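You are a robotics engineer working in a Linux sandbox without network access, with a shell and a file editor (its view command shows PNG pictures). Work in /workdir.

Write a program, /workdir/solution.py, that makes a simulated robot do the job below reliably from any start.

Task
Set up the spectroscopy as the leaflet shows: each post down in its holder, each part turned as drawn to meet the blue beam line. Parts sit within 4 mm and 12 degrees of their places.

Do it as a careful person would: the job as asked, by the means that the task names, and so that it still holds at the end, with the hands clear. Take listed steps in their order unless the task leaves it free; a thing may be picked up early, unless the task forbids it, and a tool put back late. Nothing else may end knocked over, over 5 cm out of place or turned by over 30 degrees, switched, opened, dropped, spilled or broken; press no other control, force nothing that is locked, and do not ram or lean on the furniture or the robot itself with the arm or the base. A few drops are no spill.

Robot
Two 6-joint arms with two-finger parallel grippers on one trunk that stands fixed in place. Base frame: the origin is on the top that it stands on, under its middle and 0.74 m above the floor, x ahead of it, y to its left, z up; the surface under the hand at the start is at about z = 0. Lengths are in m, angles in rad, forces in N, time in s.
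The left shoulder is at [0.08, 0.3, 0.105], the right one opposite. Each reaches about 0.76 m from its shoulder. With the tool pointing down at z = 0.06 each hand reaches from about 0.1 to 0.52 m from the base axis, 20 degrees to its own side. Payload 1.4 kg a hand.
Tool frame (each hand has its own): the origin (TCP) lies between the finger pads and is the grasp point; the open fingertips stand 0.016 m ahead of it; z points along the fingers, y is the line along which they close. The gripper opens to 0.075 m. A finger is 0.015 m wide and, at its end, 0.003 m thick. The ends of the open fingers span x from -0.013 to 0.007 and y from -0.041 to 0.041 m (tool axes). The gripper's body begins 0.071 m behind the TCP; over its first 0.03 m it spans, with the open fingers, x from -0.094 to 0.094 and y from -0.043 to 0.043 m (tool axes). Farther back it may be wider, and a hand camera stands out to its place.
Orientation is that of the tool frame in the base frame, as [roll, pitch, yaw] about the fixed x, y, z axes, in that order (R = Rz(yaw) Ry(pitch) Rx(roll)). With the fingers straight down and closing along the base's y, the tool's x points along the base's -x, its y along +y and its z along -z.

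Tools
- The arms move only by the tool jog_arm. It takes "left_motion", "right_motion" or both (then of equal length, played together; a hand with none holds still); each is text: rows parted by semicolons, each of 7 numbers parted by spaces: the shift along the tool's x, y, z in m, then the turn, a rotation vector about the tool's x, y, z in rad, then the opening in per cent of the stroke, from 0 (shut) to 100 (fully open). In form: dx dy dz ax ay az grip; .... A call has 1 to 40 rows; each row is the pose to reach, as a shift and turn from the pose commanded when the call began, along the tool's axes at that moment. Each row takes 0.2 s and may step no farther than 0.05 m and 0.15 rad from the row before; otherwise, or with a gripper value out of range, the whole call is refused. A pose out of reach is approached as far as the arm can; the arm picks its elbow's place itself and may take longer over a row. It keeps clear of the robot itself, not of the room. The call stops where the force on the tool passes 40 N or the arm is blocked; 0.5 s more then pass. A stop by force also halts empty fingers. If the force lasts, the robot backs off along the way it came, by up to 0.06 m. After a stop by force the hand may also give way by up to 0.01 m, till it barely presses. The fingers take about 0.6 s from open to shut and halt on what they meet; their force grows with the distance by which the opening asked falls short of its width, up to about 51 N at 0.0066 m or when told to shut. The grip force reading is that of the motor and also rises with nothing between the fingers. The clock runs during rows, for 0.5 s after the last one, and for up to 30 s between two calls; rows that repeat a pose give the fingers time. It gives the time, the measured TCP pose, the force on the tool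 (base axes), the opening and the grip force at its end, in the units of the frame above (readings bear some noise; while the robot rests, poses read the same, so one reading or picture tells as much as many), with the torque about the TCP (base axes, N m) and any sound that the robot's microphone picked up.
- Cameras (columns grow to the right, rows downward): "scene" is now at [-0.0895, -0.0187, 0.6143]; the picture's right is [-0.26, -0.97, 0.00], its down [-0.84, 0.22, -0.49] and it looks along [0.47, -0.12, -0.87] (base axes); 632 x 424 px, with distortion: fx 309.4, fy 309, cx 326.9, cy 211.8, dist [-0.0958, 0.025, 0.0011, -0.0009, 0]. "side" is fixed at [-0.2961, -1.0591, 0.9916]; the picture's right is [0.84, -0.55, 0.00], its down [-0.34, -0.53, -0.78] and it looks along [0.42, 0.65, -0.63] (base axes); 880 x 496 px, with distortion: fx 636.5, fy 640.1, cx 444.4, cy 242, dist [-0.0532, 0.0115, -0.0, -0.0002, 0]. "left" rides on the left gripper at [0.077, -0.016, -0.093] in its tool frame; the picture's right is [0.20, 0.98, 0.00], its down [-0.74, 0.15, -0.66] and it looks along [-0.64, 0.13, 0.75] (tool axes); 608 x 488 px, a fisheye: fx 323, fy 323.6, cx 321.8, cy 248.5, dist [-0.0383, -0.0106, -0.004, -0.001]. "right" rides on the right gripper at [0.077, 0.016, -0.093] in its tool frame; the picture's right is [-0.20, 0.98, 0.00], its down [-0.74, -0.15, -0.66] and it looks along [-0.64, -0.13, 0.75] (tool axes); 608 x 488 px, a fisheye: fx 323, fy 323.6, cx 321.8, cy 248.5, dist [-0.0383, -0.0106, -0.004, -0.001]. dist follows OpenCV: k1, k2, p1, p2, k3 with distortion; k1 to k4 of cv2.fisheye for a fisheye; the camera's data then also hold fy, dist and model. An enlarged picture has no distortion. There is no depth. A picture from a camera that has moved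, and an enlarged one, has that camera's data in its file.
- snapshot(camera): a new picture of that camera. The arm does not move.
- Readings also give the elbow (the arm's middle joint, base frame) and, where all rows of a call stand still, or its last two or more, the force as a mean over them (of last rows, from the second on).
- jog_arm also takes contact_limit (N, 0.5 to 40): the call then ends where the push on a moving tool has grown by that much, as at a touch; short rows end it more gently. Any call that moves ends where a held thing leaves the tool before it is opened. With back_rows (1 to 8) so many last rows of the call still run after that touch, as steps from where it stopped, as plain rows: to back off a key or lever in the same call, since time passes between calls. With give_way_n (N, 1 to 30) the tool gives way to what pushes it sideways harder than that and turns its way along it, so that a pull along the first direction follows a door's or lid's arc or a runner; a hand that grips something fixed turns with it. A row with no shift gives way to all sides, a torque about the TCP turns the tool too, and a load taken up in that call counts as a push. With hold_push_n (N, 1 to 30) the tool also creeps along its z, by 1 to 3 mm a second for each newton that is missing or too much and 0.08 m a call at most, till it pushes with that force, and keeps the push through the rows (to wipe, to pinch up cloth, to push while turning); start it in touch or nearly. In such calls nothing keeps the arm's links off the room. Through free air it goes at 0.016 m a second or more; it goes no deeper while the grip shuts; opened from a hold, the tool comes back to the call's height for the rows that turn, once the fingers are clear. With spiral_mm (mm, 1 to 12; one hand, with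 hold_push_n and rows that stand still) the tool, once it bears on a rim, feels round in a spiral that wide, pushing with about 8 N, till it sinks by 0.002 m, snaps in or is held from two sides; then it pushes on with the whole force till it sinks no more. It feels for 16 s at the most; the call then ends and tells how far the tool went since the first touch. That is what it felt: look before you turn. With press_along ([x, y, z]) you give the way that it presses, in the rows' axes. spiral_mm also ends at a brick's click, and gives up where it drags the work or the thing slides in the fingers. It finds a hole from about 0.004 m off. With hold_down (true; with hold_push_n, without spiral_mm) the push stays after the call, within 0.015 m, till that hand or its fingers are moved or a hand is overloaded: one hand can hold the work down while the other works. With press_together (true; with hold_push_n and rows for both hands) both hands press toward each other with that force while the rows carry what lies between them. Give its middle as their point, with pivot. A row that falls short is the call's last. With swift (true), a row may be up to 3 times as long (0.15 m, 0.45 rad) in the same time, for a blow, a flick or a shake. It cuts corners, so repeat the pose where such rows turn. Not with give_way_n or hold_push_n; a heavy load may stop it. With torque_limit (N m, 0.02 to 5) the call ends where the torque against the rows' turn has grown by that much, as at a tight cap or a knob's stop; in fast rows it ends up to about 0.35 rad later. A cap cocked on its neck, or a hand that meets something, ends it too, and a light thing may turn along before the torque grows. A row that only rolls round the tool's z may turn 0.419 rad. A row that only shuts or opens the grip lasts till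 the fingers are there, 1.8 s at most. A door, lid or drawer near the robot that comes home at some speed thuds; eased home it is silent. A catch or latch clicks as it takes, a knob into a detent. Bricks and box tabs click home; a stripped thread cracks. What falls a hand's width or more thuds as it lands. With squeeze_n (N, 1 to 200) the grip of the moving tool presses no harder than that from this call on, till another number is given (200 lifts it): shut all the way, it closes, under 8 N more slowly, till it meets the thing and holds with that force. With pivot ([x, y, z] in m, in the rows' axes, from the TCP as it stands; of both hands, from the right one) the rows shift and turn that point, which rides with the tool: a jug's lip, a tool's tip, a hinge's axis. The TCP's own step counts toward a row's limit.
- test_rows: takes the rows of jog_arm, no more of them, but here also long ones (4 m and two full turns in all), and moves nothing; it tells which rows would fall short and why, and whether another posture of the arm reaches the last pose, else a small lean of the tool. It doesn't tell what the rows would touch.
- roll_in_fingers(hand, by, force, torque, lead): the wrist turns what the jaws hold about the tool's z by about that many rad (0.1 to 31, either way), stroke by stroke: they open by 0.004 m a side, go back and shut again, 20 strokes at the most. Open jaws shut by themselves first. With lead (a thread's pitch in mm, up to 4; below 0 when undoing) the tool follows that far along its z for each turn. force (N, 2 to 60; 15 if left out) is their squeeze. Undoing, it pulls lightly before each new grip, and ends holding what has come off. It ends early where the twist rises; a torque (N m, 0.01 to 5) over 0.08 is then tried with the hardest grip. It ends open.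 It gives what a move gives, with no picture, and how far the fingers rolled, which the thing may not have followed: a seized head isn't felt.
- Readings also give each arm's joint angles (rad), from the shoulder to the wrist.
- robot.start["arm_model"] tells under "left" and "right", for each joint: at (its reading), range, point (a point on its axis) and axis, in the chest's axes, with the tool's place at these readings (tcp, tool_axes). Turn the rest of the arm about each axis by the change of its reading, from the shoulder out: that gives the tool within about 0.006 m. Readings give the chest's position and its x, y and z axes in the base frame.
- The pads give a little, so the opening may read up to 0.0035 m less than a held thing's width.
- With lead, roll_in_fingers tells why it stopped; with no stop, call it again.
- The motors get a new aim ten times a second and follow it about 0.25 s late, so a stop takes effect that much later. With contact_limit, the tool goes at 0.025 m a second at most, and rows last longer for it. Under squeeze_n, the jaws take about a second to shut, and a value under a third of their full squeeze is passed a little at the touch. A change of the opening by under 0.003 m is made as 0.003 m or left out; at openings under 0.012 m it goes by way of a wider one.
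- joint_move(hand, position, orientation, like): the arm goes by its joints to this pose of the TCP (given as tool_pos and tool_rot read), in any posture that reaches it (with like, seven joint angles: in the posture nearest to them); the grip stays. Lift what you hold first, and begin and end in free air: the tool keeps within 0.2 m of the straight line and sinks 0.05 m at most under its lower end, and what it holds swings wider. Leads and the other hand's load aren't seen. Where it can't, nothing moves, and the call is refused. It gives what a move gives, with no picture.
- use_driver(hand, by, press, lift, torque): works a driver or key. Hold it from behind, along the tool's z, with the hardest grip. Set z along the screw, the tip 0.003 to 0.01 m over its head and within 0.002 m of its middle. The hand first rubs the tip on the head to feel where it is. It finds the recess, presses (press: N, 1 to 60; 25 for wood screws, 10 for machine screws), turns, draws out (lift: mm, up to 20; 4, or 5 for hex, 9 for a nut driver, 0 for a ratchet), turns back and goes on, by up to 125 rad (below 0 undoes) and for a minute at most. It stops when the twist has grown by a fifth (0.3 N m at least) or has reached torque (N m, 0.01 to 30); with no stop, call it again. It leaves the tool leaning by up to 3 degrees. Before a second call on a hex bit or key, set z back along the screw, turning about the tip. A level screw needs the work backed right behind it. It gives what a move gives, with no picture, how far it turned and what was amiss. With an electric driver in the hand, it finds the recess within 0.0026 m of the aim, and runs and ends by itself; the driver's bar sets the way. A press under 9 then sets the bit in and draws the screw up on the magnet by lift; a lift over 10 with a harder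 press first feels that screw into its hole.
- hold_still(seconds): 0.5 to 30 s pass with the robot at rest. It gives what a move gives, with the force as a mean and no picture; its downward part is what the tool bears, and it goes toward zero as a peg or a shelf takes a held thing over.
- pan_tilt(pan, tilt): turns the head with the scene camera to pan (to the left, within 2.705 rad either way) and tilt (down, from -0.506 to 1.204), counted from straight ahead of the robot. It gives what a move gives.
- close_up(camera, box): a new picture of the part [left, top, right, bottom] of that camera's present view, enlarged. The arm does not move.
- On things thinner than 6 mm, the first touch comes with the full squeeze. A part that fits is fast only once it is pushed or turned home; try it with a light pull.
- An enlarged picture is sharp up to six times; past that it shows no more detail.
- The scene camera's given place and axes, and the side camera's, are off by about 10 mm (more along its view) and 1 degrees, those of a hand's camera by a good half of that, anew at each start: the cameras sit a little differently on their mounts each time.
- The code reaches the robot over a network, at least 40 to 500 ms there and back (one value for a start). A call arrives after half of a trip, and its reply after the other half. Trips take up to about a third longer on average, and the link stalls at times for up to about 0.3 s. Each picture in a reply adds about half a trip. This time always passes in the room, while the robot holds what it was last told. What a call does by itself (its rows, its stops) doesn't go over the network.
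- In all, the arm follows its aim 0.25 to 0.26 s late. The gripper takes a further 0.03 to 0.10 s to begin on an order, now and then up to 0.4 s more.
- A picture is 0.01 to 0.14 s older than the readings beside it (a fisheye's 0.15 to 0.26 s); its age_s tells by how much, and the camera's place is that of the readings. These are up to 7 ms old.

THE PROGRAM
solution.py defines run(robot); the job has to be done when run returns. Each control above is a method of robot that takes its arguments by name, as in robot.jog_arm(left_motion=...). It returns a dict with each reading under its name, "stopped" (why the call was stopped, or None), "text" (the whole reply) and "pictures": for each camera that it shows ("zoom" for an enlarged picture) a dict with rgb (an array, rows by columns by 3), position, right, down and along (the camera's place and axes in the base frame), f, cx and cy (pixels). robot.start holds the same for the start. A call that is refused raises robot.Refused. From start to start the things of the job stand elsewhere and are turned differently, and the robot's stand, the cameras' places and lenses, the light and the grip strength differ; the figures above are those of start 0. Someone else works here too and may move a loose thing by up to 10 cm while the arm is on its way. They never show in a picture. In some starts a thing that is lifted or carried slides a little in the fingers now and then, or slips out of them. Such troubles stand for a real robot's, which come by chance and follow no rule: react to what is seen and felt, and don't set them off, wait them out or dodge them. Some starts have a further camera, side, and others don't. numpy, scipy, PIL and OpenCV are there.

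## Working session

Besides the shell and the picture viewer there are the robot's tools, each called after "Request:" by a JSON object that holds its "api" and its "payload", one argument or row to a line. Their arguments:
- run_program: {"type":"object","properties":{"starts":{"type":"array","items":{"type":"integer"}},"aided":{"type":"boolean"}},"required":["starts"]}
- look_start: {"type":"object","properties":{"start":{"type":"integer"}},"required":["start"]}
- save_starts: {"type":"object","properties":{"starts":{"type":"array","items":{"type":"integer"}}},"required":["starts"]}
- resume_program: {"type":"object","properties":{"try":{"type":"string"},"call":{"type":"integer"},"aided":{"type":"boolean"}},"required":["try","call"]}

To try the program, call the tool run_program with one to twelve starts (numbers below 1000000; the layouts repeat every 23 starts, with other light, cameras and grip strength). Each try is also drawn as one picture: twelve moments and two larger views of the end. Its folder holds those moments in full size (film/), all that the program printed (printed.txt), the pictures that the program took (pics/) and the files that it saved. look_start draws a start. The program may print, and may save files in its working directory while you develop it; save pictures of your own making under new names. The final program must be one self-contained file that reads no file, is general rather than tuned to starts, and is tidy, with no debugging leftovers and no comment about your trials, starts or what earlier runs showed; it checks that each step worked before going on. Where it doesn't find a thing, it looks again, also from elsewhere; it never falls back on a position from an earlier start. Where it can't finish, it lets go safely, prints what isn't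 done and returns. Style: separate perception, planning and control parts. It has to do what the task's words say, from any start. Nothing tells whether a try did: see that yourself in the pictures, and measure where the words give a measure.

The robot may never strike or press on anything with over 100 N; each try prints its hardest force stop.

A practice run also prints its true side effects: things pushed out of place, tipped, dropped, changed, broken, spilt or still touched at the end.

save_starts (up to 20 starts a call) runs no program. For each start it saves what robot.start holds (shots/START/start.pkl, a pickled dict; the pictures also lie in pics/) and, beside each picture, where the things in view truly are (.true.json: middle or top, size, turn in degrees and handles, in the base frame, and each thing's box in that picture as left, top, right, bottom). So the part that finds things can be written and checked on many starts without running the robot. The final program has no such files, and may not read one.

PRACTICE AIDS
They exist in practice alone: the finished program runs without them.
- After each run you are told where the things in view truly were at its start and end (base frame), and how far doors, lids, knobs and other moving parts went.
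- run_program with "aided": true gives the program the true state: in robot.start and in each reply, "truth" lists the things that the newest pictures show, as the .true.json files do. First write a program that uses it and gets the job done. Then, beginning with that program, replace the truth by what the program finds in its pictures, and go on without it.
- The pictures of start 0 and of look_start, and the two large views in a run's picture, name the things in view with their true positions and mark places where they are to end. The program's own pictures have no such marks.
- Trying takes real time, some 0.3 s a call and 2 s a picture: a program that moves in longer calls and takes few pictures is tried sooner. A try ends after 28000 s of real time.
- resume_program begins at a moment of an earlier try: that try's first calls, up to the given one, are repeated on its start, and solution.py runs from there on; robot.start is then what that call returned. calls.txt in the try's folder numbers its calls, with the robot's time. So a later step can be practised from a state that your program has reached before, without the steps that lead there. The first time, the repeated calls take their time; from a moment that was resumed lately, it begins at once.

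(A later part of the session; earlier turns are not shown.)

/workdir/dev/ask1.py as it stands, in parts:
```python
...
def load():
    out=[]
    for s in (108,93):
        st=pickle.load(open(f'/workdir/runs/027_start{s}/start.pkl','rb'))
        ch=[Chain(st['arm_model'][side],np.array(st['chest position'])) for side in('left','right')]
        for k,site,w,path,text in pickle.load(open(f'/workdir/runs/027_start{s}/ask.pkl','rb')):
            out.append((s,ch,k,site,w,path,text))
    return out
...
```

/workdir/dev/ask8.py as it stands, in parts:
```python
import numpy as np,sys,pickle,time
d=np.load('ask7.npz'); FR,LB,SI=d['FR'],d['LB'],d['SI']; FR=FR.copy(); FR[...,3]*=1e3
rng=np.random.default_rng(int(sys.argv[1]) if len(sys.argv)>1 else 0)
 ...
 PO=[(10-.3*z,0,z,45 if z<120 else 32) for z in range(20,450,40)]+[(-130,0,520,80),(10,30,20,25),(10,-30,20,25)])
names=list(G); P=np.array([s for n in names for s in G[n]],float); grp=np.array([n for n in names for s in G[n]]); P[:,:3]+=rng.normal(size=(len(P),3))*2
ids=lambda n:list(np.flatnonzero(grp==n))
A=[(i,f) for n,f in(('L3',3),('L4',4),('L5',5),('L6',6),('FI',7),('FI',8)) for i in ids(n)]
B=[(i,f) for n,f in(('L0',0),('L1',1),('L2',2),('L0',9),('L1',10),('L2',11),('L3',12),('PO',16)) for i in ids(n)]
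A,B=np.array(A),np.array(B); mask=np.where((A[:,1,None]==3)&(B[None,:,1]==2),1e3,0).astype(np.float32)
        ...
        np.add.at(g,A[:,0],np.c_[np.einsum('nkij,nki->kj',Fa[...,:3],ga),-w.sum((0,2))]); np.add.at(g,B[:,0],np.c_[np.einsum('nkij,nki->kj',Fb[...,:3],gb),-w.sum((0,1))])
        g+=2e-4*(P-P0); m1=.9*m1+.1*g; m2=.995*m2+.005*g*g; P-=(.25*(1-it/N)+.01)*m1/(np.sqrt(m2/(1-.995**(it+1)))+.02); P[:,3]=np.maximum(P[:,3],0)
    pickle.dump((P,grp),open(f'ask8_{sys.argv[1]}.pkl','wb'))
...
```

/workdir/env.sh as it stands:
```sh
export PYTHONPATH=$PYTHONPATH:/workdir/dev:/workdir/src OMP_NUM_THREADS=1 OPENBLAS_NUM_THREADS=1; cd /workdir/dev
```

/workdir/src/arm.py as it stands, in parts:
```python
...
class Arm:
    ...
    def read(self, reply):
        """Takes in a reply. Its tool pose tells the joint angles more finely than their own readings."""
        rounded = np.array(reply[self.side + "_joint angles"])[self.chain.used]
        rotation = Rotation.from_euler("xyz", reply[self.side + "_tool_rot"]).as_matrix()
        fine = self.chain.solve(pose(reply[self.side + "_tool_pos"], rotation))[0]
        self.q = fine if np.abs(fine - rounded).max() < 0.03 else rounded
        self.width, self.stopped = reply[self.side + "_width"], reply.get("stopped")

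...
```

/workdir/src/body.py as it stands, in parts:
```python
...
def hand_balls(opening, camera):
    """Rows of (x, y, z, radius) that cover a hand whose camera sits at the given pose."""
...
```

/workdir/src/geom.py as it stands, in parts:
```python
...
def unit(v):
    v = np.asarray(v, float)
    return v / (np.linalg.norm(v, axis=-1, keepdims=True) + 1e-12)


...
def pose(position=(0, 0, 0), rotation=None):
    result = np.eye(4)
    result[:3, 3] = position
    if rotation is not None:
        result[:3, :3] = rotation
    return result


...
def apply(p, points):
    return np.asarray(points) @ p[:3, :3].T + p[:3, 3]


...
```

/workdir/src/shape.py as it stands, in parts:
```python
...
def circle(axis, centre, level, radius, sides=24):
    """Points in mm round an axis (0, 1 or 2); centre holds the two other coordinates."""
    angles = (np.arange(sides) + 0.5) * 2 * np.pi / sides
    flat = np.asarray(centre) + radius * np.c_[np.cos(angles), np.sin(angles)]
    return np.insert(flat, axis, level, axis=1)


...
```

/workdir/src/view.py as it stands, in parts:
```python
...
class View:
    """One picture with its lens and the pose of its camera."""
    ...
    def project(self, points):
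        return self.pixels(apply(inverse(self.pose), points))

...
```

```bash
. /workdir/env.sh; ls /workdir/shots/0/pics /workdir/runs/025_start110 | head -40; ls /workdir/runs/025_start110/film; cat tracer.py | head -80
```

```text
/workdir/runs/025_start110:
calls.txt
film
film.png
log.txt
moves.pkl
pics
printed.txt
solution.py
standpoints.pkl
start.pkl
v001_mirror.pkl
v002_mirror.pkl
v003_held.pkl
v004_held.pkl
v005_held.pkl
v006_held.pkl
v007_mirror.pkl
v008_cradle.pkl
v009_cradle.pkl
v010_held.pkl
v011_held.pkl
v012_held.pkl
v013_cradle.pkl
v014_cubetable.pkl
v015_cubetable.pkl
v016_held.pkl
v017_held.pkl
v018_held.pkl
v019_cubetable.pkl
v020_mirror.pkl
v021_mirror.pkl
v022_held.pkl
v023_held.pkl
v024_held.pkl
v025_mirror.pkl
v026_mirror.pkl
v027_mirror.pkl
v028_held.pkl
v029_held.pkl
00_0s.png
01_24s.png
02_84s.png
03_127s.png
04_206s.png
05_325s.png
06_454s.png
07_696s.png
08_814s.png
09_959s.png
10_1189s.png
11_1370s.png
"""dev logging behind the trace() hook; the log goes to log.txt in the run's folder"""
import time,pickle,os
from job import *
np.set_printoptions(precision=1,suppress=True,linewidth=200)
T0=time.time(); F=open('log.txt','w'); N=[0]; CLOCK=[0]; MOVES=[]; ST=[0]
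def log(*a): print('[%4.0f %4.0f]'%(time.time()-T0,CLOCK[0]),*a,file=F,flush=True)
def e6(e): return '%s %s'%(e[:3]*1e3,np.degrees(e[3:]))
def packed(view): p=view.__dict__; return {k:(cv2.imencode('.png',p[k])[1] if k=='rgb' else p[k]) for k in('rgb','size','focal','centre','lens','dist','stated','pose')}
def shot(view,things,tag,extra=None):
    N[0]+=1; name='v%03d_%s'%(N[0],tag.replace(' ',''))
    p=view.__dict__; pickle.dump(({k:(cv2.imencode('.png',p[k])[1] if k=='rgb' else p[k]) for k in('rgb','size','focal','centre','lens','dist','stated','pose')},[(k,w) for k,w in things],extra),open(name+'.pkl','wb')); return name
def dump_world(s,name):
    W=s.world; pickle.dump(dict(board=W.board,stands=[(STANDS.index(t.shape),t.pose) for t in W.stands],leaflet=[t.pose for t in W.leaflet],parts=[(p.kind.name,p.pose) for p in W.parts],models=[(a.model.errors,a.model.camera) for a in s.arms]),open(name,'wb'))
def describe(t):
    T=t.target; return '%s%s w%d/%d/%d lean %d/%d %s'%(t.arm.side[0].upper(),'~' if t.swing is not None else '',t.grasp.width*1e3,t.openings[0]*1e3,t.openings[1]*1e3,*(np.degrees(np.arccos(-(p.pose@t.grasp.tool)[2,2])) for p in(t.source,T)),'goal' if T.final else 'H%d'%T.holder if T.holder is not None else 'table')
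def hook(tag,*a):
    if tag=='move':
        arm,path,leads,r=a; start=arm.aim; pressing=False; arm.force=np.array(r[arm.side+'_force']); CLOCK[0]=r.get('time',0); want=arm.chain.forward(path[-1]); e=pose_error(arm.chain.forward(arm.q),want,np.zeros(3))
        MOVES.append((arm.side,start,arm.lead,np.array(path),np.array(leads),arm.q.copy(),arm.held is not None,arm.force,arm.width))
        bad=r['stopped'] or 'out of reach' in r['text']
        log('   mv',arm.side[0],len(path),'d %.1f'%(gap(arm.chain.forward(start),want)[0]*1e3),'err',e6(e),'F',arm.force,'w %.1f'%(arm.width*1e3),'P' if pressing else '',('!! %s | %s'%(r['stopped'],[l for l in r['text'].split('\n') if 'reach' in l or 'stop' in l.lower()])) if bad else '',[l for l in r['text'].split('\n') if 'sound' in l.lower() or 'heard' in l] or '')
    elif tag=='cand': log('  cand',a[0],a[1],'%.2f %.2f w%.1f'%a[2:5],a[5].centre*1e3)
    elif tag=='fixture': log('  fixture %.2f'%a[0],None if a[1] is None else a[1][:2,3]*1e3)
    elif tag=='calshot': log('  calshot %.2f'%a[0])
    elif tag=='calibrated':
        m=a[0].model; log('calibrated',a[0].side,m.errors*1e3,(m.camera-m.stated_camera)[:3,3]*1e3)
        log('    res',np.array([np.linalg.norm(pose_error(m.tool(q)@m.camera,c,p)[:3]) for q,c,p in m.sightings])*1e3)
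    elif tag=='world':
        s=a[0]
        if not os.path.exists('standpoints.pkl'): pickle.dump([([packed(v) for v in vs],[b if not isinstance(b,Thing) else (1 if b.shape is FINGERS[1] else -1,b.pose) for b in bs]) for vs,bs in a[1]],open('standpoints.pkl','wb'))
        dump_world(s,'world%d.pkl'%N[0]); log('world',len(s.world.stands),len(s.world.leaflet),[(k.name,c) for k,c in missing_kinds(s.world)])
        for p in s.world.parts: log('    ',p.kind.name,p.centre*1e3,p.pose[2,:3],round(np.degrees(heading(p.pose))))
    elif tag=='dots': arm,cam,point=a; log('  dots',e6(pose_error(cam,arm.tool@arm.model.camera,apply(inverse(cam),point))))
    elif tag=='update':
        v,p,g,sc,ins=a; log('  update',p.kind.name,'%.2f sight %.2f'%(sc,ins),e6(pose_error(g.pose,p.pose,p.shape.middle)),'at',g.centre*1e3,shot(v,[(p.kind.name,g.pose)],p.kind.name))
    elif tag=='closed': arm,p,g,t=a; log(' closed',p.kind.name,'width %.1f of %.1f'%(arm.width*1e3,g.width*1e3),e6(pose_error(arm.tool,t,PAD)))
    elif tag=='line': log('  line',np.argmax(a[0]),np.round(a[0]*100).astype(int))
    elif tag=='steady': ST[0]=a[0]
    elif tag=='inhand':
        arm,v,w,f,sc=a; log('  inhand %.2f %.2f'%(ST[0],sc)+' SLID'*f,e6(pose_error(inverse(arm.tool)@w,arm.hold,arm.held.shape.middle)),shot(v,[(arm.held.kind.name,w)],'held',(arm.tool,arm.width,arm.hold)))
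    elif tag=='down': log(' down to %.1f'%(a[1]*1e3),e6(a[2]),'F',a[0].force)
    elif tag=='plan':
        log('PLAN',a[0],'%.1f'%a[1][0],', '.join(map(describe,a[1][2])))
    elif tag=='permits':
        if 'short' in a[0]: log('   refused',a[0][a[0].index('('):][:90])
    elif tag=='route':
        if a[1]>.001 or a[0]>16: log('   route',a[0],'lack %.1f'%(a[1]*1e3))
    elif tag=='registered':
        if np.abs(a[0][:3,3]).max()>0: log('  registered',a[0][:3,3]*1e3,a[1])
    elif tag=='holders': log('  holders',a[0],np.round(a[1]*100).astype(int))
    elif tag=='review': log('  review',a[0].kind.name,'%.2f w%.1f'%a[2:4],e6(pose_error(a[1].pose,a[0].pose,a[0].shape.middle)))
    elif tag=='error': import traceback; log('ERROR',traceback.format_exc())
    else: log(tag,*a)
HOOK[0]=hook
def finish(): import resource; log('RSS',resource.getrusage(0).ru_maxrss//1024,'CPU',round(time.process_time())); pickle.dump(MOVES,open('moves.pkl','wb'))
```

```bash
. /workdir/env.sh; ls /workdir/shots/0 /workdir/start0/pics; cat > hv.py <<'E'
import pickle,glob
from job import *
ims=[]
for s in range(26):
    st=pickle.load(open(f'/workdir/shots/{s}/start.pkl','rb'))
    for cam in('side','scene'):
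        if cam not in st['pictures']: continue
        v=View(st['pictures'][cam]); v.pose=v.stated if v.pose is None else v.pose
        for side in('left','right'):
            T=pose(st[side+'_tool_pos'],Rotation.from_euler('xyz',st[side+'_tool_rot']).as_matrix())
            c=apply(T,np.array([[-.03,0,-.05]])); d=c[0]-v.pose[:3,3]; px=v.project(c)
            px=px[0] if isinstance(px,tuple) else px
            x,y=np.ravel(px)[:2]; H,W=v.rgb.shape[:2]
            if 60<x<W-60 and 60<y<H-60: ims.append((abs(unit(d)@T[:3,1])*v.focal[0]/np.linalg.norm(d),s,cam,side,v,T,int(x),int(y),st[side+'_width']))
ims.sort(key=lambda t:-t[0]); out=[]
for sc,s,cam,side,v,T,x,y,w in ims[:6]:
    im=cv2.resize(np.ascontiguousarray(v.rgb[y-60:y+60,x-60:x+60,::-1]),None,fx=4,fy=4,interpolation=cv2.INTER_CUBIC); im=(255*(im/255.)**.6).astype(np.uint8)
    b=hand_balls(w,pose((.077,0,-.094))); b=np.r_[b[b[:,3]==0][:,:3],[(-.094,sg*(w/2+.014),z) for sg in(-1,1) for z in(-.05,-.062,-.09)]]
    p=v.project(apply(T,b)); p=p[0] if isinstance(p,tuple) else p
    for k,q in enumerate(p): cv2.circle(im,(int((q[0]-x+60.5)*4),int((q[1]-y+60.5)*4)),1 if k<len(p)-6 else 2,(0,255,0) if k<len(p)-6 else (0,0,255),-1)
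    out.append(im); print(sc,s,cam,side)
cv2.imwrite('/workdir/pics/a.png',np.r_[np.concatenate(out[:3],1),np.concatenate(out[3:6],1)])
E
python hv.py
```

```text
/workdir/shots/0:
pics
start.pkl

/workdir/start0/pics:
000_left.json
000_left.png
000_right.json
000_right.png
000_scene.json
000_scene.png
000_side.json
000_side.png
382.83680090918887 22 side right
376.37550291481847 3 side left
350.43599546058454 14 side right
344.6471693412128 3 side right
324.3017620435429 5 side right
320.73913130640375 17 side left
```

View /workdir/pics/a.png

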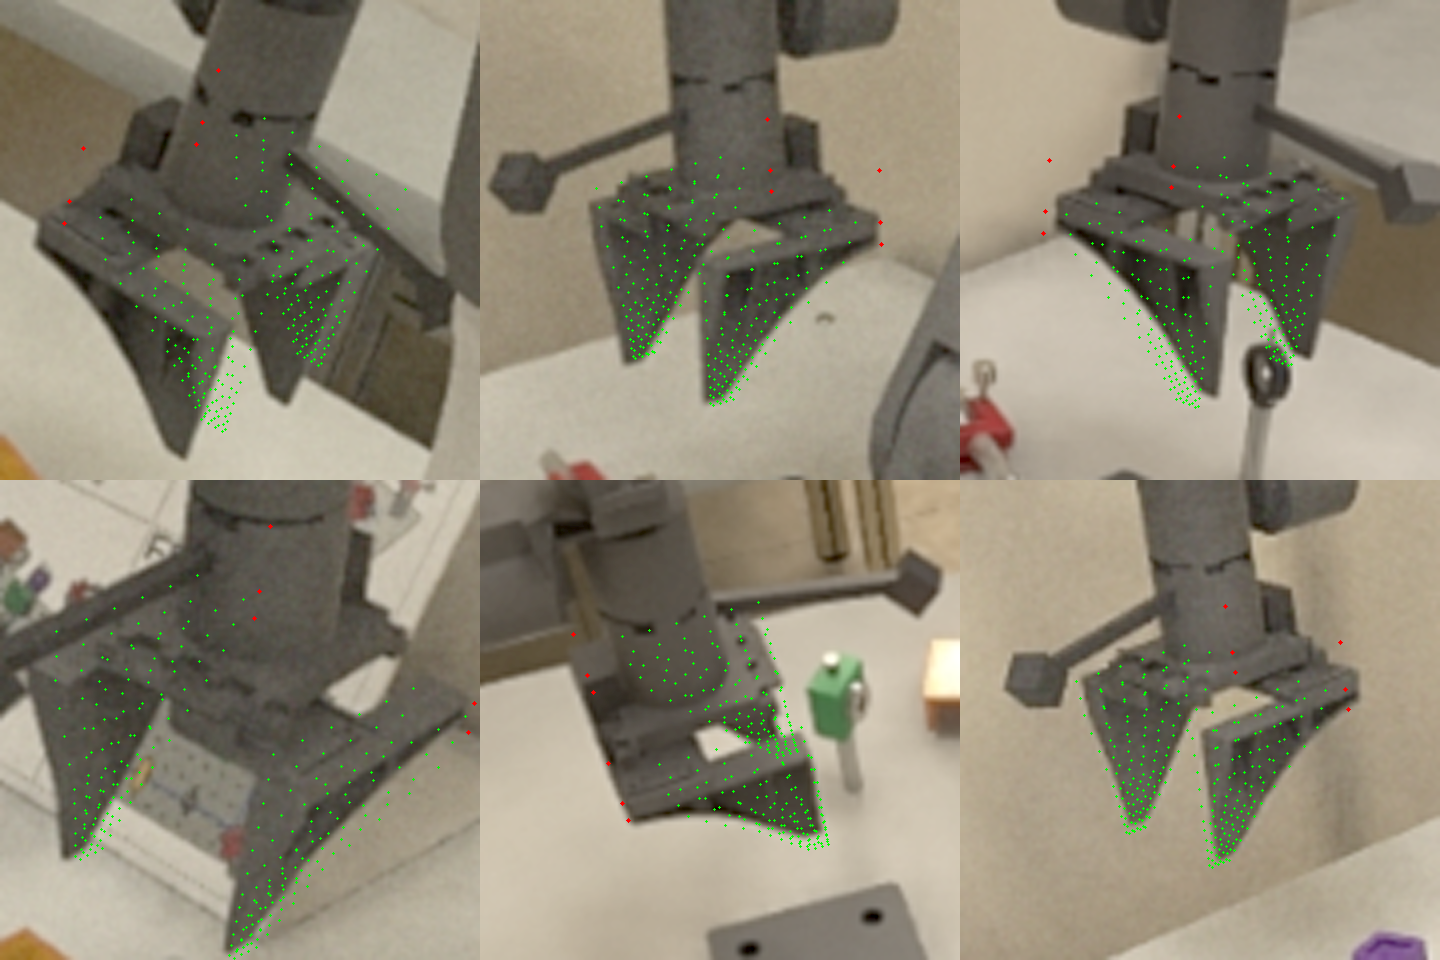

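```bash
. /workdir/env.sh; grep -n "POLE_BALLS\|FOOT_HULL\|ARM_FOOT\|arm_balls\|\.balls(\|hand_balls\|HAND_CORNERS\|PALM\b\|hand_blockers\|\.gaps(\|\.clearance(" ../src/*.py | cut -c1-190
python - <<'E'
s=open('ask8.py').read()
a=s.index('G=dict('); b=s.index('names=list(G)')
s=s[:a]+'''G=dict(
 L0=[(0,0,30,50),(0,0,103,47),(20,80,43,20),(-10,88,40,24),(12,95,44,17),(10,45,35,25)],
 L2=[(0,0,z,r) for z,r in zip(np.linspace(0,264,8),(45,44,38,36,38,42,44,50))],
 L3=[(-58*(1-s),0,252*s,r) for s,r in zip(np.linspace(.1,1,7),(50,44,40,40,40,42,46))],
 L4=[(0,0,74,38),(-55,0,74,40)],
 L6=[(-74,-25,-78,19),(-74,25,-78,19),(-44,-24,-84,17),(-44,24,-84,17),(-9,-25,-78,16),(-9,25,-78,16),(-46,0,-122,32),(-46,0,-150,32),(86,-18,-109,15),(45,-11,-110,11)],
 FI=[(4,1,12,4),(-7,1,11,4),(1,3,-14,8),(-25,4,-17,9),(2,12,-38,8),(-83,14,-60,14),(-52,5,-56,22),(-1,15,-58,12)],
 PO=[(5,0,27,48)]+[(25-.31*z,0,z,r) for z,r in zip(np.arange(80,440,35),(31,23,21,21,21,21,25,25,25,25,25))]+[(-130,0,520,80)])
'''+s[b:]
s=s.replace("; P[:,:3]+=rng.normal(size=(len(P),3))*2","; free=np.ones_like(P); free[np.isin(grp,('L2','L3','L4','PO')),:3]=0; free[np.flatnonzero(grp=='PO')[0]]=(1,0,1,1); free[:2,1]=0")
s=s.replace("('L4',4),('L5',5),","('L4',4),").replace("(('L0',0),('L1',1),('L2',2),('L0',9),('L1',10),","(('L0',0),('L0',17),('L2',2),('L0',9),('L0',18),")
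s=s.replace("FR[...,3]*=1e3","FR[...,3]*=1e3; M=FR[:,[0,9]].copy(); M[...,1]*=-1; FR=np.concatenate([FR,M],1)")
s=s.replace("g+=2e-4*(P-P0);","g+=2e-4*(P-P0); g*=free;").replace("ask8_","ask9_").replace('N=9000','N=7000')
open('ask9.py','w').write(s)
E
time python ask9.py 0
```

```text
../src/arm.py:45:        hand = moved_balls(self.model.tool(q), hand_balls(self.width, self.model.camera))
../src/arm.py:46:        return np.r_[arm_balls(self.chain, q), hand[hand[:, 3] > 0]]
../src/body.py:32:PALM = Shape([block((-94, 9), (-64, 64), (-101, -62), "black")], spacing=20 * MM)
../src/body.py:35:HAND_CORNERS = np.array([(x, y, -86, 17) for x in (-80, -7) for y in (-31, 31)] + [(82, 0, -100, 23)]) * MM
../src/body.py:38:def hand_balls(opening, camera):
../src/body.py:47:def hand_blockers(tool, opening):
../src/body.py:49:    return [(FINGERS[sign], tool @ pose(Y * sign * opening / 2)) for sign in SIGNS] + [(PALM, tool)]
../src/body.py:52:def arm_balls(chain, q):
../src/body.py:73:POLE_BALLS = np.array([(0.01 - 0.3 * z, 0, z, 0.048 if z < 0.12 else 0.035) for z in np.arange(0.02, 0.45, 0.035)]
../src/body.py:75:ARM_FOOT = Shape([block((-38, 38), (-102, 102), (0, 8), "black"), rod(2, (0, 0), (0, 65), 42, "black", sides=8),
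../src/body.py:77:FOOT_HULL = Shape([(np.r_[ARM_FOOT.pieces[0][0], ARM_FOOT.pieces[1][0]], "black"), ARM_FOOT.pieces[2]], spacing=20 * MM)
../src/hands.py:34:        return options[np.argmax(ramp(space.clearance(options, arm.opening), -0.02, 0.025) * 3 + merits)]
../src/hands.py:49:            if margins.min() < 0 or scout.space(arm, [part], place.carriers).gaps(q, opening)[0].min() < 0.5 * MM:
../src/plan.py:37:        shut = hand_balls(width + 3 * MM, camera)
../src/plan.py:38:        sweeps = [np.concatenate([hand_balls(width + slack * share, camera) - (0, 0, back, 0) for share in (0.6, 1)
../src/plan.py:116:        heights = [moved_balls(tools, balls)[..., 2] - balls[:, 3] for balls in (tips, HAND_CORNERS)]
../src/plan.py:146:                room, own = np.minimum.accumulate(space.gaps(q, opening)[:2].reshape(2, 5, -1), axis=1)[:, -2:]
../src/scout.py:77:        return views, [np.concatenate([POLE_BALLS[:9]] + [arm.balls() for arm in self.arms])]
../src/scout.py:80:        return [view], arm.fingers() + [np.r_[POLE_BALLS, self.other(arm).balls(), arm_balls(arm.chain, arm.q)[:12]]]
../src/scout.py:127:        parked = np.r_[POLE_BALLS, self.other(arm).balls(PARK)]
../src/space.py:25:        self.others = np.r_[POLE_BALLS, other.balls(PARK)]
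../src/space.py:51:        balls = hand_balls(opening, self.arm.model.camera)
../src/space.py:57:        hand, outer, links = moved_balls(tools, balls), moved_balls(tools, outer), arm_balls(self.arm.chain, q)
../src/space.py:59:        own += [(FOOT_HULL.depths(outer[..., :3] - foot).min(-1) - outer[..., 3]).min(1) for foot in self.feet]
../src/space.py:64:        return self.gaps(q, opening, load)[:2].min(0)
../src/space.py:99:        end_gaps, end_places = self.gaps(ends, opening, load), arm.model.tool(ends)[:, None, :3, 3]
../src/space.py:112:            lacks = np.minimum(wanted, [[18 * MM], [30 * MM], [ABOVE_ALL]]) - self.gaps(path, opening, load)
../src/space.py:138:        order = order[np.all(self.gaps(q[order], STROKE).T > (20 * MM, 35 * MM, ABOVE_ALL + 0.02), axis=1)][:60]
../src/world.py:13:        self.feet = [Thing(ARM_FOOT, pose(foot), halo=5 * MM) for foot in feet]
train 0 hit gap [-5.3 -1.3  1.5  2.4  4.3  9.2] ok gap [-9.4 -3.7 -1.7 -0.5]
train 1 hit gap [-5.  -0.6  2.6  3.4  4.9  7.5] ok gap [-9.5 -3.6 -1.4 -0.2]
train 2 hit gap [-4.  -0.7  2.   2.7  3.8  5.1] ok gap [-10.3  -3.3  -0.7   0.4]
test 0 hit gap [-5.2 -1.5  1.5  2.6  4.9  6.6] ok gap [-6.2 -3.  -1.9 -0.3]
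test 1 hit gap [-5.3 -0.7  2.9  3.8  6.   8.4] ok gap [-12.6  -5.1  -2.1  -0.9]
test 2 hit gap [-5.9 -0.1  2.8  3.6  4.6  5.5] ok gap [-6.  -3.4 -0.5  1. ]
L0 [[-4, 0, 32, 45], [6, 0, 97, 56], [21, 90, 45, 16], [-17, 88, 41, 20], [3, 98, 45, 16], [28, 70, 44, 17]]
L2 [[0, 0, 0, 45], [0, 0, 38, 44], [0, 0, 75, 34], [0, 0, 113, 35], [0, 0, 151, 41], [0, 0, 189, 46], [0, 0, 226, 44], [0, 0, 264, 50]]
L3 [[-52, 0, 25, 50], [-44, 0, 63, 44], [-35, 0, 101, 40], [-26, 0, 139, 29], [-17, 0, 176, 25], [-9, 0, 214, 33], [0, 0, 252, 45]]
L4 [[0, 0, 74, 30], [-55, 0, 74, 37]]
L6 [[-77, -23, -74, 21], [-78, 11, -87, 23], [-44, -22, -85, 15], [-36, 25, -86, 18], [-12, -24, -78, 15], [-10, 27, -77, 18], [-46, 2, -121, 29], [-46, 1, -150, 29], [86, -19, -109, 16], [45, -13, -99, 15]]
FI [[5, 1, 13, 3], [-8, 0, 10, 6], [0, 1, -10, 9], [-25, 5, -16, 9], [0, 8, -31, 10], [-83, 14, -61, 15], [-51, 1, -59, 26], [-1, 16, -58, 11]]
PO [[-1, 0, 24, 52], [0, 0, 80, 31], [-11, 0, 115, 20], [-22, 0, 150, 20], [-32, 0, 185, 19], [-43, 0, 220, 21], [-54, 0, 255, 24], [-65, 0, 290, 19], [-76, 0, 325, 22], [-87, 0, 360, 25], [-97, 0, 395, 25], [-108, 0, 430, 25], [-130, 0, 520, 80]]
real	0m51.182s
user	0m49.757s
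sys	0m0.042s
```

```bash
. /workdir/env.sh; cat x10.py; cat t8.py; cat ../src/hands.py; sed -n 1,60p ../src/calib.py | grep -n "class ArmModel" ; grep -n "class ArmModel" -A32 ../src/calib.py
```

```text
from rp import *
import re
arms,W=world_of('/workdir/runs/025_start108'); D=pickle.load(open('/workdir/runs/026_start108/ask.pkl','rb'))
for side,n,w,q,T,g,text,one in D[::2]:
    rows=re.search(r'row ([\d, ]+) \(',text)[1].split(', ')
    print(n,'z',T[:3,2].round(1),'x',T[:3,0].round(1),'q',q[1].round(2).tolist(),'back J3 %.2f'%q[0,2],rows[0],rows[-1],text.split('rad; ',1)[1][:22] if 'rad; ' in text else '',text[text.rfind('['):text.rfind(']')+1])
p=[p for p in W.parts if p.kind.name=='waveplate'][0]; G=grasps_of(p.kind,48); T=p.pose@np.array([g.tool for g in G]); w=np.array([g.width for g in G])
for a in arms:
    q,m=a.model.solve(np.array([T@pose(-Z*BACK),T,pose(Z*.03)@T])); sp=Space(W,a,arms[a is arms[0]],[p])
    ok=np.flatnonzero((m[1]>-.1)&(w>.013)); print(a.side,len(ok))
    for n in sorted(ok,key=lambda n:-sp.gaps(q[1:2,n],w[n]+.008)[:2].min())[:6]: print('  ',n,int(w[n]*1e3),T[n,:3,2].round(1),m[:,n].round(2),q[1,n].round(2).tolist(),(sp.gaps(q[:,n],w[n]+.008)[:2]*1e3).round().tolist())
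"""offline test of the job's planning on the surveyed worlds: python t8.py [layouts]; env JIG (mm of random shift), SEED, SHOW (cost), WHY"""
from rp import *
import job, scout as sc
from job import *
def nm(W,t): return t.kind.name if t.kind else 'plate' if t is W.plate else 'holder' if t in W.holders else 'stand' if t in W.stands else 'leaflet' if t in W.leaflet else 'foot'
def describe(t):
    T=t.target; return '%s%s w%d/%d lean %d/%d %s'%(t.arm.side[0].upper(),'~' if t.swing is not None else '',t.grasp.width*1e3,t.openings[0]*1e3,*(np.degrees(np.arccos(-(p.pose@t.grasp.tool)[2,2])) for p in(t.source,T)),'goal' if T.final else 'H%d'%T.holder if T.holder is not None else 'table')
def culprit(W,sp,q,opening):
    all_=sp.things; sp.things=[]; g=sp.gaps(q,opening).min(1); out=[(g[0],'bounds/table'),(g[1],'self')]
    for t in all_:
        sp.things=[t]; c=sp.gaps(q,opening)[0].min()
        if c<g[0]-1e-6: out.append((c,nm(W,t)))
    sp.things=all_; return ' '.join('%s %.0f'%(n,c*1e3) for c,n in sorted(out)[:3] if c<.012)
def why(J,p,place,top=3):
    rows=[]; W=J.world
    for a in J.arms:
        sp=J.scout.space(a,[p],place.carriers)
        for g in grasps_of(p.kind,24)[::1+len(grasps_of(p.kind,24))//500]:
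            T=place.pose@g.tool; q,m=a.model.solve(np.array([T,T@pose(-Z*BACK),shifted(T,Z*place.lift)]))
            if m.min()>-0.15 and T[2,2]<0.1:
                c=sp.clearance(q,g.width+.008); rows.append((min(c.min()/.003,1+(m.min()-.03)/.03),a,g,T,q,m,c,sp))
    for _,a,g,T,q,m,c,sp in sorted(rows,key=lambda r:-r[0])[:top]: print('      ',a.side,int(g.width*1e3),T[:3,2],'m',m,'c',(c*1e3).round(),culprit(W,sp,q,g.width+.008))
def make(L,jig=0,seed=0):
    arms,W=world_of(folder(L)); rng=np.random.default_rng(seed*100+L)
    M=pose((*rng.normal(size=2)*jig*MM,0),turn(Z*rng.normal()*jig*0.002))
    W.put_board(M@W.board)
    for t in W.stands+W.leaflet+W.parts: t.pose=M@t.pose
    for a in arms: a.permits=lambda *x,**k:True; a.model.calibrated=True
    S=Scout.__new__(Scout); S.arms,S.world,S.random=arms,W,np.random.default_rng(1); S.survey=S.review=S.look_again=lambda *a:None
    sc.Scout,keep=(lambda r:S),job.Scout; job.Scout=sc.Scout; J=Job(None); job.Scout=sc.Scout=keep
    return J
def play(L,jig=0,seed=0):
    J=make(L,jig,seed); W=J.world; out=[]; t0=time.process_time(); n=[0]; order=[]; show=float(os.environ.get('SHOW',99))
    def carry_out(part,t):
        n[0]+=1; part.pose=t.target.pose; order.append(part.kind.name[:4]+('' if t.target.final else '~' if t.swing is not None else '*'))
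        if t.cost>show: out.append('   %s %.1f %s'%(part.kind.name,t.cost,describe(t)))
    def hook(tag,*a):
        if tag=='plan' and (os.environ.get('PL') or 'room' in a[0]): out.append('   PLAN %s %.1f %s'%(a[0],a[1][0],', '.join(map(describe,a[1][2]))))
    HOOK[0]=hook
    J.hands.carry_out=carry_out; J.run()
    undone=[s for s in STEPS if not J.is_done(s)]
    print('L',L,'seed',seed,'transfers',n[0],'%.0fs'%(time.process_time()-t0),'UNDONE %s'%undone if undone else '',' '.join(order) if n[0]>12 or undone else ''); out and print('\n'.join(out))
    for s in undone if os.environ.get('WHY') else ():
        if goals_of(W,s):
            for p in W.parts:
                if p.kind is STEPS[s][0] and not any(part_of(W,o,1.5) is p for o in STEPS):
                    print('   ',s,p.centre*1e3,np.round(np.degrees(heading(p.pose))),p.pose[2,:3]); why(J,p,Place(p.pose,carriers=W.under(p)),3)
                    print('     goal'); why(J,p,goals_of(W,s)[0],1)
    sys.stdout.flush(); return J
if __name__=='__main__':
    for seed in map(int,os.environ.get('SEED','0').split()):
        for L in [int(a) for a in sys.argv[1:]] or range(23):
            if folder(L): play(L,float(os.environ.get('JIG',0)),seed)
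from scout import *
#--
# ======================================================================
# Control: picking up and putting down
# ======================================================================

def scatter(spread_x, spread_y, count):
    """Shifts to try, the likeliest first, on a honeycomb so close that one of them finds the way in."""
    shifts = np.array([(x + y % 2 / 2, 0.8 * y, 0) for x in range(-6, 7) for y in range(-4, 5)]) * 1.8 * MM
    return shifts[np.argsort(np.hypot(shifts[:, 0] / spread_x, shifts[:, 1] / spread_y), kind="stable")[:count]]


# For each seat: how deep it is, the height under which a part is surely in, and the shifts to try from its rim.
# Their x runs along the camera's line of sight, or along the cradle.
POST_SEAT = HOLDER_TOP - HOLDER_FLOOR, 25.5 * MM, scatter(1.5, 1, 23)
SEATS = {"cube": (5 * MM, 2.4 * MM, scatter(3.5, 1, 25)),
         "cell": (10 * MM, 4 * MM, np.outer([0, 3, -3, 0, 6, -6], X) * MM),
         "jacket": (11 * MM, 4.5 * MM, np.outer([0, 1, -1, 0, 2, -2, 1, -1, 3, -3, 4, -4], X) * MM)}


class Hands:
    def __init__(self, scout):
        self.scout, self.world, self.source = scout, scout.world, None

    def lookout(self, arm, part, grasp):
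        """Joint angles near a grasp, with room to spare, from which the hand sees the part."""
        space, tool = self.scout.space(arm), part.pose @ grasp.tool
        backed, margins = arm.model.solve(np.array([tool @ pose(-Z * back) for back in (BACK, 0.06, 0.08)]))
        usable = (margins >= min(margins[0], 0.05)) & (np.abs(backed - backed[0]).max(1) < 0.6)
        options = np.array([lift(q, height) for q in backed[usable] for height in (0, 0.02, 0.04)
                            for lift in (space.hoisted, space.raised)])
        points = apply(part.pose, part.shape.hull_points)
        merits = [arm.share_in_sight(q, points) - 0.2 * np.abs(q - backed[0]).max() for q in options]
        return options[np.argmax(ramp(space.clearance(options, arm.opening), -0.02, 0.025) * 3 + merits)]

    def pick(self, arm, part, grasp, place, opening):
        """Closes the fingers on a part, steering by the hand's camera."""
        scout, planned, name = self.scout, part.pose, part.kind.name
        arm.opening = opening
        scout.go(arm, self.lookout(arm, part, grasp))
        for shift, back in ((5 * MM, BACK), (1.5 * MM, 0.0)):
            scout.inspect(arm, part, shift)
            part.pose = nearest_twin(part, planned)
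            target = part.pose @ grasp.tool
            distance, angle = gap(target, planned @ grasp.tool)
            if distance > 15 * MM or angle > 0.2:
                raise Changed(f"the {name} lies differently than planned for")
            q, margins = arm.solve(np.array([target @ pose(-Z * way) for way in np.linspace(0, BACK, 4)]))
            if margins.min() < 0 or scout.space(arm, [part], place.carriers).gaps(q, opening)[0].min() < 0.5 * MM:
                raise Trouble(f"there is no room for the fingers at the {name}")
            if not arm.permits(q[::-1]):
                raise Barred(f"the arm would come too near the robot at the {name}")
            if back:
                arm.travel(scout.space(arm).route(q[-1], scout.random), 0.5)
            if not arm.reach(target @ pose(-Z * back), PAD, 3 * MM if back else 1.2 * MM, 0.25):
                arm.back_off(BACK / 2)
                raise Barred(f"the hand was held up on its way to the {name}")
        hold = inverse(arm.tool) @ part.pose
        arm.grip(0.0, squeeze_n=part.kind.squeeze)
        trace('closed', arm, part, grasp, target)
        if abs(arm.width - grasp.width) > 5.5 * MM:
            self.let_go(arm, opening)
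            part.information = belief(part.pose, 4 * MM, 0.1)[1]
            raise Trouble(f"the fingers did not close on the {name} as they should")
        arm.take(part, grasp, squared(hold, grasp))
        self.source = place

    def lift(self, arm, place):
        """Draws the held part straight up out of its place, and checks that it came along."""
        in_bore = arm.held.kind.has_post and arm.held.pose[2, 2] > 0.95
        arm.straight(shifted(arm.tool, Z * place.lift), 0.2 if in_bore else 0.3, trembling=in_bore)
        self.check_in_hand(arm, self.scout.look(arm, place.pose[:3, 3]))

    def check_in_hand(self, arm, view):
        """Measures how the part sits in the fingers, in which it may have slid."""
        arm.check_hold()
        part, tool = arm.held, arm.tool
        blockers, expected = self.world.things(but=[part]) + arm.fingers(), tool @ arm.first_hold
        closing, on_pad = tool[:3, 1], apply(tool, PAD)

        def axes_with(direction):
            aside = unit(np.cross(closing, direction))
            return np.c_[aside, closing, np.cross(aside, closing)]

        steady = belief(expected, np.array([1.2, 0.5, 1.9]) * MM, 0.014, axes_with(on_pad - view.pose[:3, 3]))
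        where = fit_pose(view, part.shape, tool @ arm.hold, [steady], blockers, 3 * MM)[0]
        score, falling = likeness(view, part.shape, where, blockers)[0], axes_with(-Z)
        trace('steady', score)
        sliding = belief(expected, np.array([3, 1, 8]) * MM, (0.03, 0.3, 0.03), falling)
        starts = [shifted(turned_about(expected, on_pad, turn(closing * angle)), falling[:, 2] * drop * MM)
                  for angle in (-0.5, -0.25, 0, 0.25, 0.5) for drop in (0, 6, 12)]
        if slid := rival_fit(view, part.shape, where, starts, sliding, blockers):
            rival_score = likeness(view, part.shape, slid[0], blockers)[0]
            sunk = pose_error(where, slid[0], part.shape.middle)[2] > 2 * MM
            if rival_score > score + (0.04 if sunk else 0.1):
                where, score, arm.first_hold = slid[0], rival_score, inverse(tool) @ slid[0]
        trace('inhand', arm, view, where, bool(slid) and where is slid[0], score)
        if score > 0.15:
            arm.hold = inverse(tool) @ where
        part.pose = tool @ arm.hold

    def watch(self, arm, place, learning=False):
        """Looks at the held part and at where it goes."""
        view = self.scout.look(arm, place.pose[:3, 3], learning)
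        self.check_in_hand(arm, view)
        if place.final or place.holder is not None:
            self.scout.check_board(arm, view)
        if place.carriers and place.final:
            carrier, height = place.carriers[0], place.pose[2, 3]
            on_carrier = inverse(carrier.pose) @ place.pose
            upright = Thing(carrier.shape, pose(carrier.pose[:3, 3], turn(Z * heading(carrier.pose))), carrier.kind)
            upright.pose[:, 3] = in_holder(self.world, holder_of(self.world, carrier), 0)[:, 3]
            upright.information = belief(upright.pose, (MM, MM, 0.5 * MM), (0.012, 0.012, 0.15))[1]
            score, in_sight, again = refit(view, upright, self.world.things(but=[carrier]) + arm.fingers(), 0.5 * MM)
            trace('update', view, carrier, again, score, in_sight)
            if score > SEEN:
                carrier.pose = again.pose
                place.pose = carrier.pose @ on_carrier
                place.pose[2, 3] = height

    def put(self, arm, place, opening):
        """Takes the held part to a place and lowers it into it, feeling for the way in where it stands on a rim."""
        part, in_seat = arm.held, place.holder is not None or place.final
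        depth, inside, shifts = SEATS.get(part.kind.name, POST_SEAT) if in_seat else (0.0, np.inf, np.zeros((1, 3)))

        def tool_at(height, shift=0.0):
            return shifted(place.pose, Z * height + shift) @ inverse(arm.hold)

        q, margins = arm.model.solve(np.array([tool_at(place.lift), tool_at(0)]))
        if margins.min() < 0:
            raise Changed(f"the place is out of reach with the {part.kind.name} as it is held")
        self.scout.go(arm, q[0], place.carriers)
        self.watch(arm, place, learning=True)
        sight = part.centre - (arm.tool @ arm.model.camera)[:3, 3]
        axes = turn(Z * (np.arctan2(sight[1], sight[0]) if shifts[:, 1].any() else heading(place.pose)))
        above, touches = depth + (3 * MM if in_seat else 7 * MM), []
        for shift in shifts @ axes.T:
            arm.reach(tool_at(above, shift), arm.hold[:3, 3], 5 * MM)
            self.watch(arm, place)
            if arm.reach(tool_at(above, shift), arm.hold[:3, 3], 0.6 * MM):
                self.lower(arm, place, inside - 5.5 * MM if in_seat else -2.5 * MM, shift)
            height = (arm.tool @ arm.hold - place.pose)[2, 3]
            touches.append((height, arm.tool[2, 3]))
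            dropped = not part.kind.has_post and np.all(touches[-1] < np.median(touches, axis=0) - 3 * MM)
            if height < inside or dropped:
                return self.press_home(arm, place, opening, shift)
            if height > depth + 14 * MM:
                break
            above = max(depth, height - MM) + 3 * MM
        arm.straight(tool_at(place.lift))
        raise BoardInDoubt(f"the {part.kind.name} did not go in")

    def lower(self, arm, place, height, shift=0.0):
        """Aims the held part at a height over a place. Gives the height that it gets to."""
        arm.straight(shifted(place.pose, Z * height + shift) @ inverse(arm.hold), 0.15, touching=True, trembling=True)
        arm.check_hold()
        error = pose_error(arm.tool @ arm.hold, place.pose, np.zeros(3))
        trace('down', arm, height, error)
        return error[2]

    def press_home(self, arm, place, opening, shift=0.0):
        """Lowers the held part till it bears on its place, and lets go."""
        part = arm.held
        for height in np.array([-2.5, -5.5, -8.5]) * MM:
            reached = self.lower(arm, place, height, shift)
            if height + 1.5 * MM < reached < (np.inf if place.holder is None else 2 * MM):
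                break
        seated = place.holder is not None or place.final
        part.pose = place.pose
        part.information = (seated_information(part) if seated else
                            belief(part.pose, (3 * MM, 3 * MM, 0.5 * MM), 0.05)[1])
        arm.follow([arm.q], touching=True, calm=False)
        self.let_go(arm, opening)

    def swing(self, arm, place, angle, opening):
        """Turns the held part where it stands in its holder."""
        axis = place.pose[:3, 3]
        angle += wrap(heading(place.pose) - heading(arm.tool @ arm.hold) - angle)
        turns = np.linspace(0, angle, int(abs(angle) / 0.15) + 2)[1:]
        if not arm.along([turned_about(arm.tool, axis, turn(Z * a)) for a in turns], 0.6, touching=True):
            arm.check_hold()
            short = heading(arm.tool @ arm.hold) - heading(place.pose)
            place = Place(turned_about(place.pose, axis, turn(Z * short)), holder=place.holder)
        self.press_home(arm, place, opening)

    def let_go(self, arm, opening):
        arm.release()
        arm.grip(opening)
        arm.back_off(BACK)

    def carry_out(self, part, transfer):
        """Makes one transfer and looks at what came of it."""
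        arm, riders = transfer.arm, self.world.riders(part)
        opening = min(transfer.openings[1], transfer.grasp.width + 12 * MM)
        if arm.held is None:
            self.pick(arm, part, transfer.grasp, transfer.source, transfer.openings[0])
            if transfer.swing is None:
                self.lift(arm, transfer.source)
        if transfer.swing is None:
            self.put(arm, transfer.target, opening)
        else:
            before = part.pose
            self.swing(arm, transfer.target, transfer.swing, opening)
            for rider in riders:
                rider.pose = part.pose @ inverse(before) @ rider.pose
        self.scout.inspect(arm, part, 1.5 * MM)
        if transfer.target.final and misfit(part, transfer.target.pose) > 0.9:
            self.scout.find_near(part)


def squared(hold, grasp):
    """A part's pose in the tool frame, once the closing fingers have centred and aligned it."""
    pad = apply(hold @ grasp.tool, PAD)
    hold = turned_about(hold, pad, turn_between((hold @ grasp.tool)[:3, 1], Y))
    return shifted(hold, -Y * pad[1])
74:class ArmModel:
75-    """Where the fingers and the camera of an arm truly are, given its joint readings.
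76-
77-    Its errors are a pose of the foot, joint offsets and a pose of the tool."""
78-
79-    SPREADS = np.r_[[0.008] * 3, [0.015] * 3, [0.03] * 6, [1.2 * MM] * 3, [0.006] * 3]
80-
81-    def __init__(self, chain, sign):
82-        self.chain, self.errors, self.sightings, self.calibrated = chain, np.zeros(18), [], False
83-        axes = np.array([(0.203 * sign, 0.979, 0), (-0.7386, 0.1535 * sign, -0.6565), (-0.6428, 0.1332 * sign, 0.7544)])
84-        place = np.array([77.4, -16.2 * sign, -93.6]) * MM
85-        self.camera = self.stated_camera = pose(place, Rotation.from_matrix(axes.T).as_matrix())
86-
87-    def tool(self, q, errors=None):
88-        x = self.errors if errors is None else errors
89-        return nudge(x[:6]) @ self.chain.forward(q + x[6:12]) @ nudge(x[12:])
90-
91-    def solve(self, tools):
92-        """Joint readings at which the fingers are at these poses, and their margin to the limits."""
93-        x = self.errors
94-        return self.chain.solve(inverse(nudge(x[:6])) @ tools @ inverse(nudge(x[12:])), x[6:12])
95-
96-    def learn(self, q, camera, point):
97-        """Takes in the camera's true pose, as found from dots round a point."""
98-        self.sightings.append((q, camera, apply(inverse(camera), point)))
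99-        q, cameras, points = (np.array(column) for column in zip(*self.sightings[-60:]))
100-        spread = 0.5 * MM + 0.002 * np.linalg.norm(points, axis=1, keepdims=True)
101-
102-        def misses(x):
103-            model = self.tool(q, x) @ self.camera
104-            shift = ((model - cameras)[:, :3, :3] @ points[..., None])[..., 0] + (model - cameras)[:, :3, 3]
105-            twist = np.cross(cameras[:, :3, :3], model[:, :3, :3], axis=1).sum(2) / 2
106-            return np.r_[x / self.SPREADS, np.c_[shift / spread, twist / (2 * spread)].ravel()]
```

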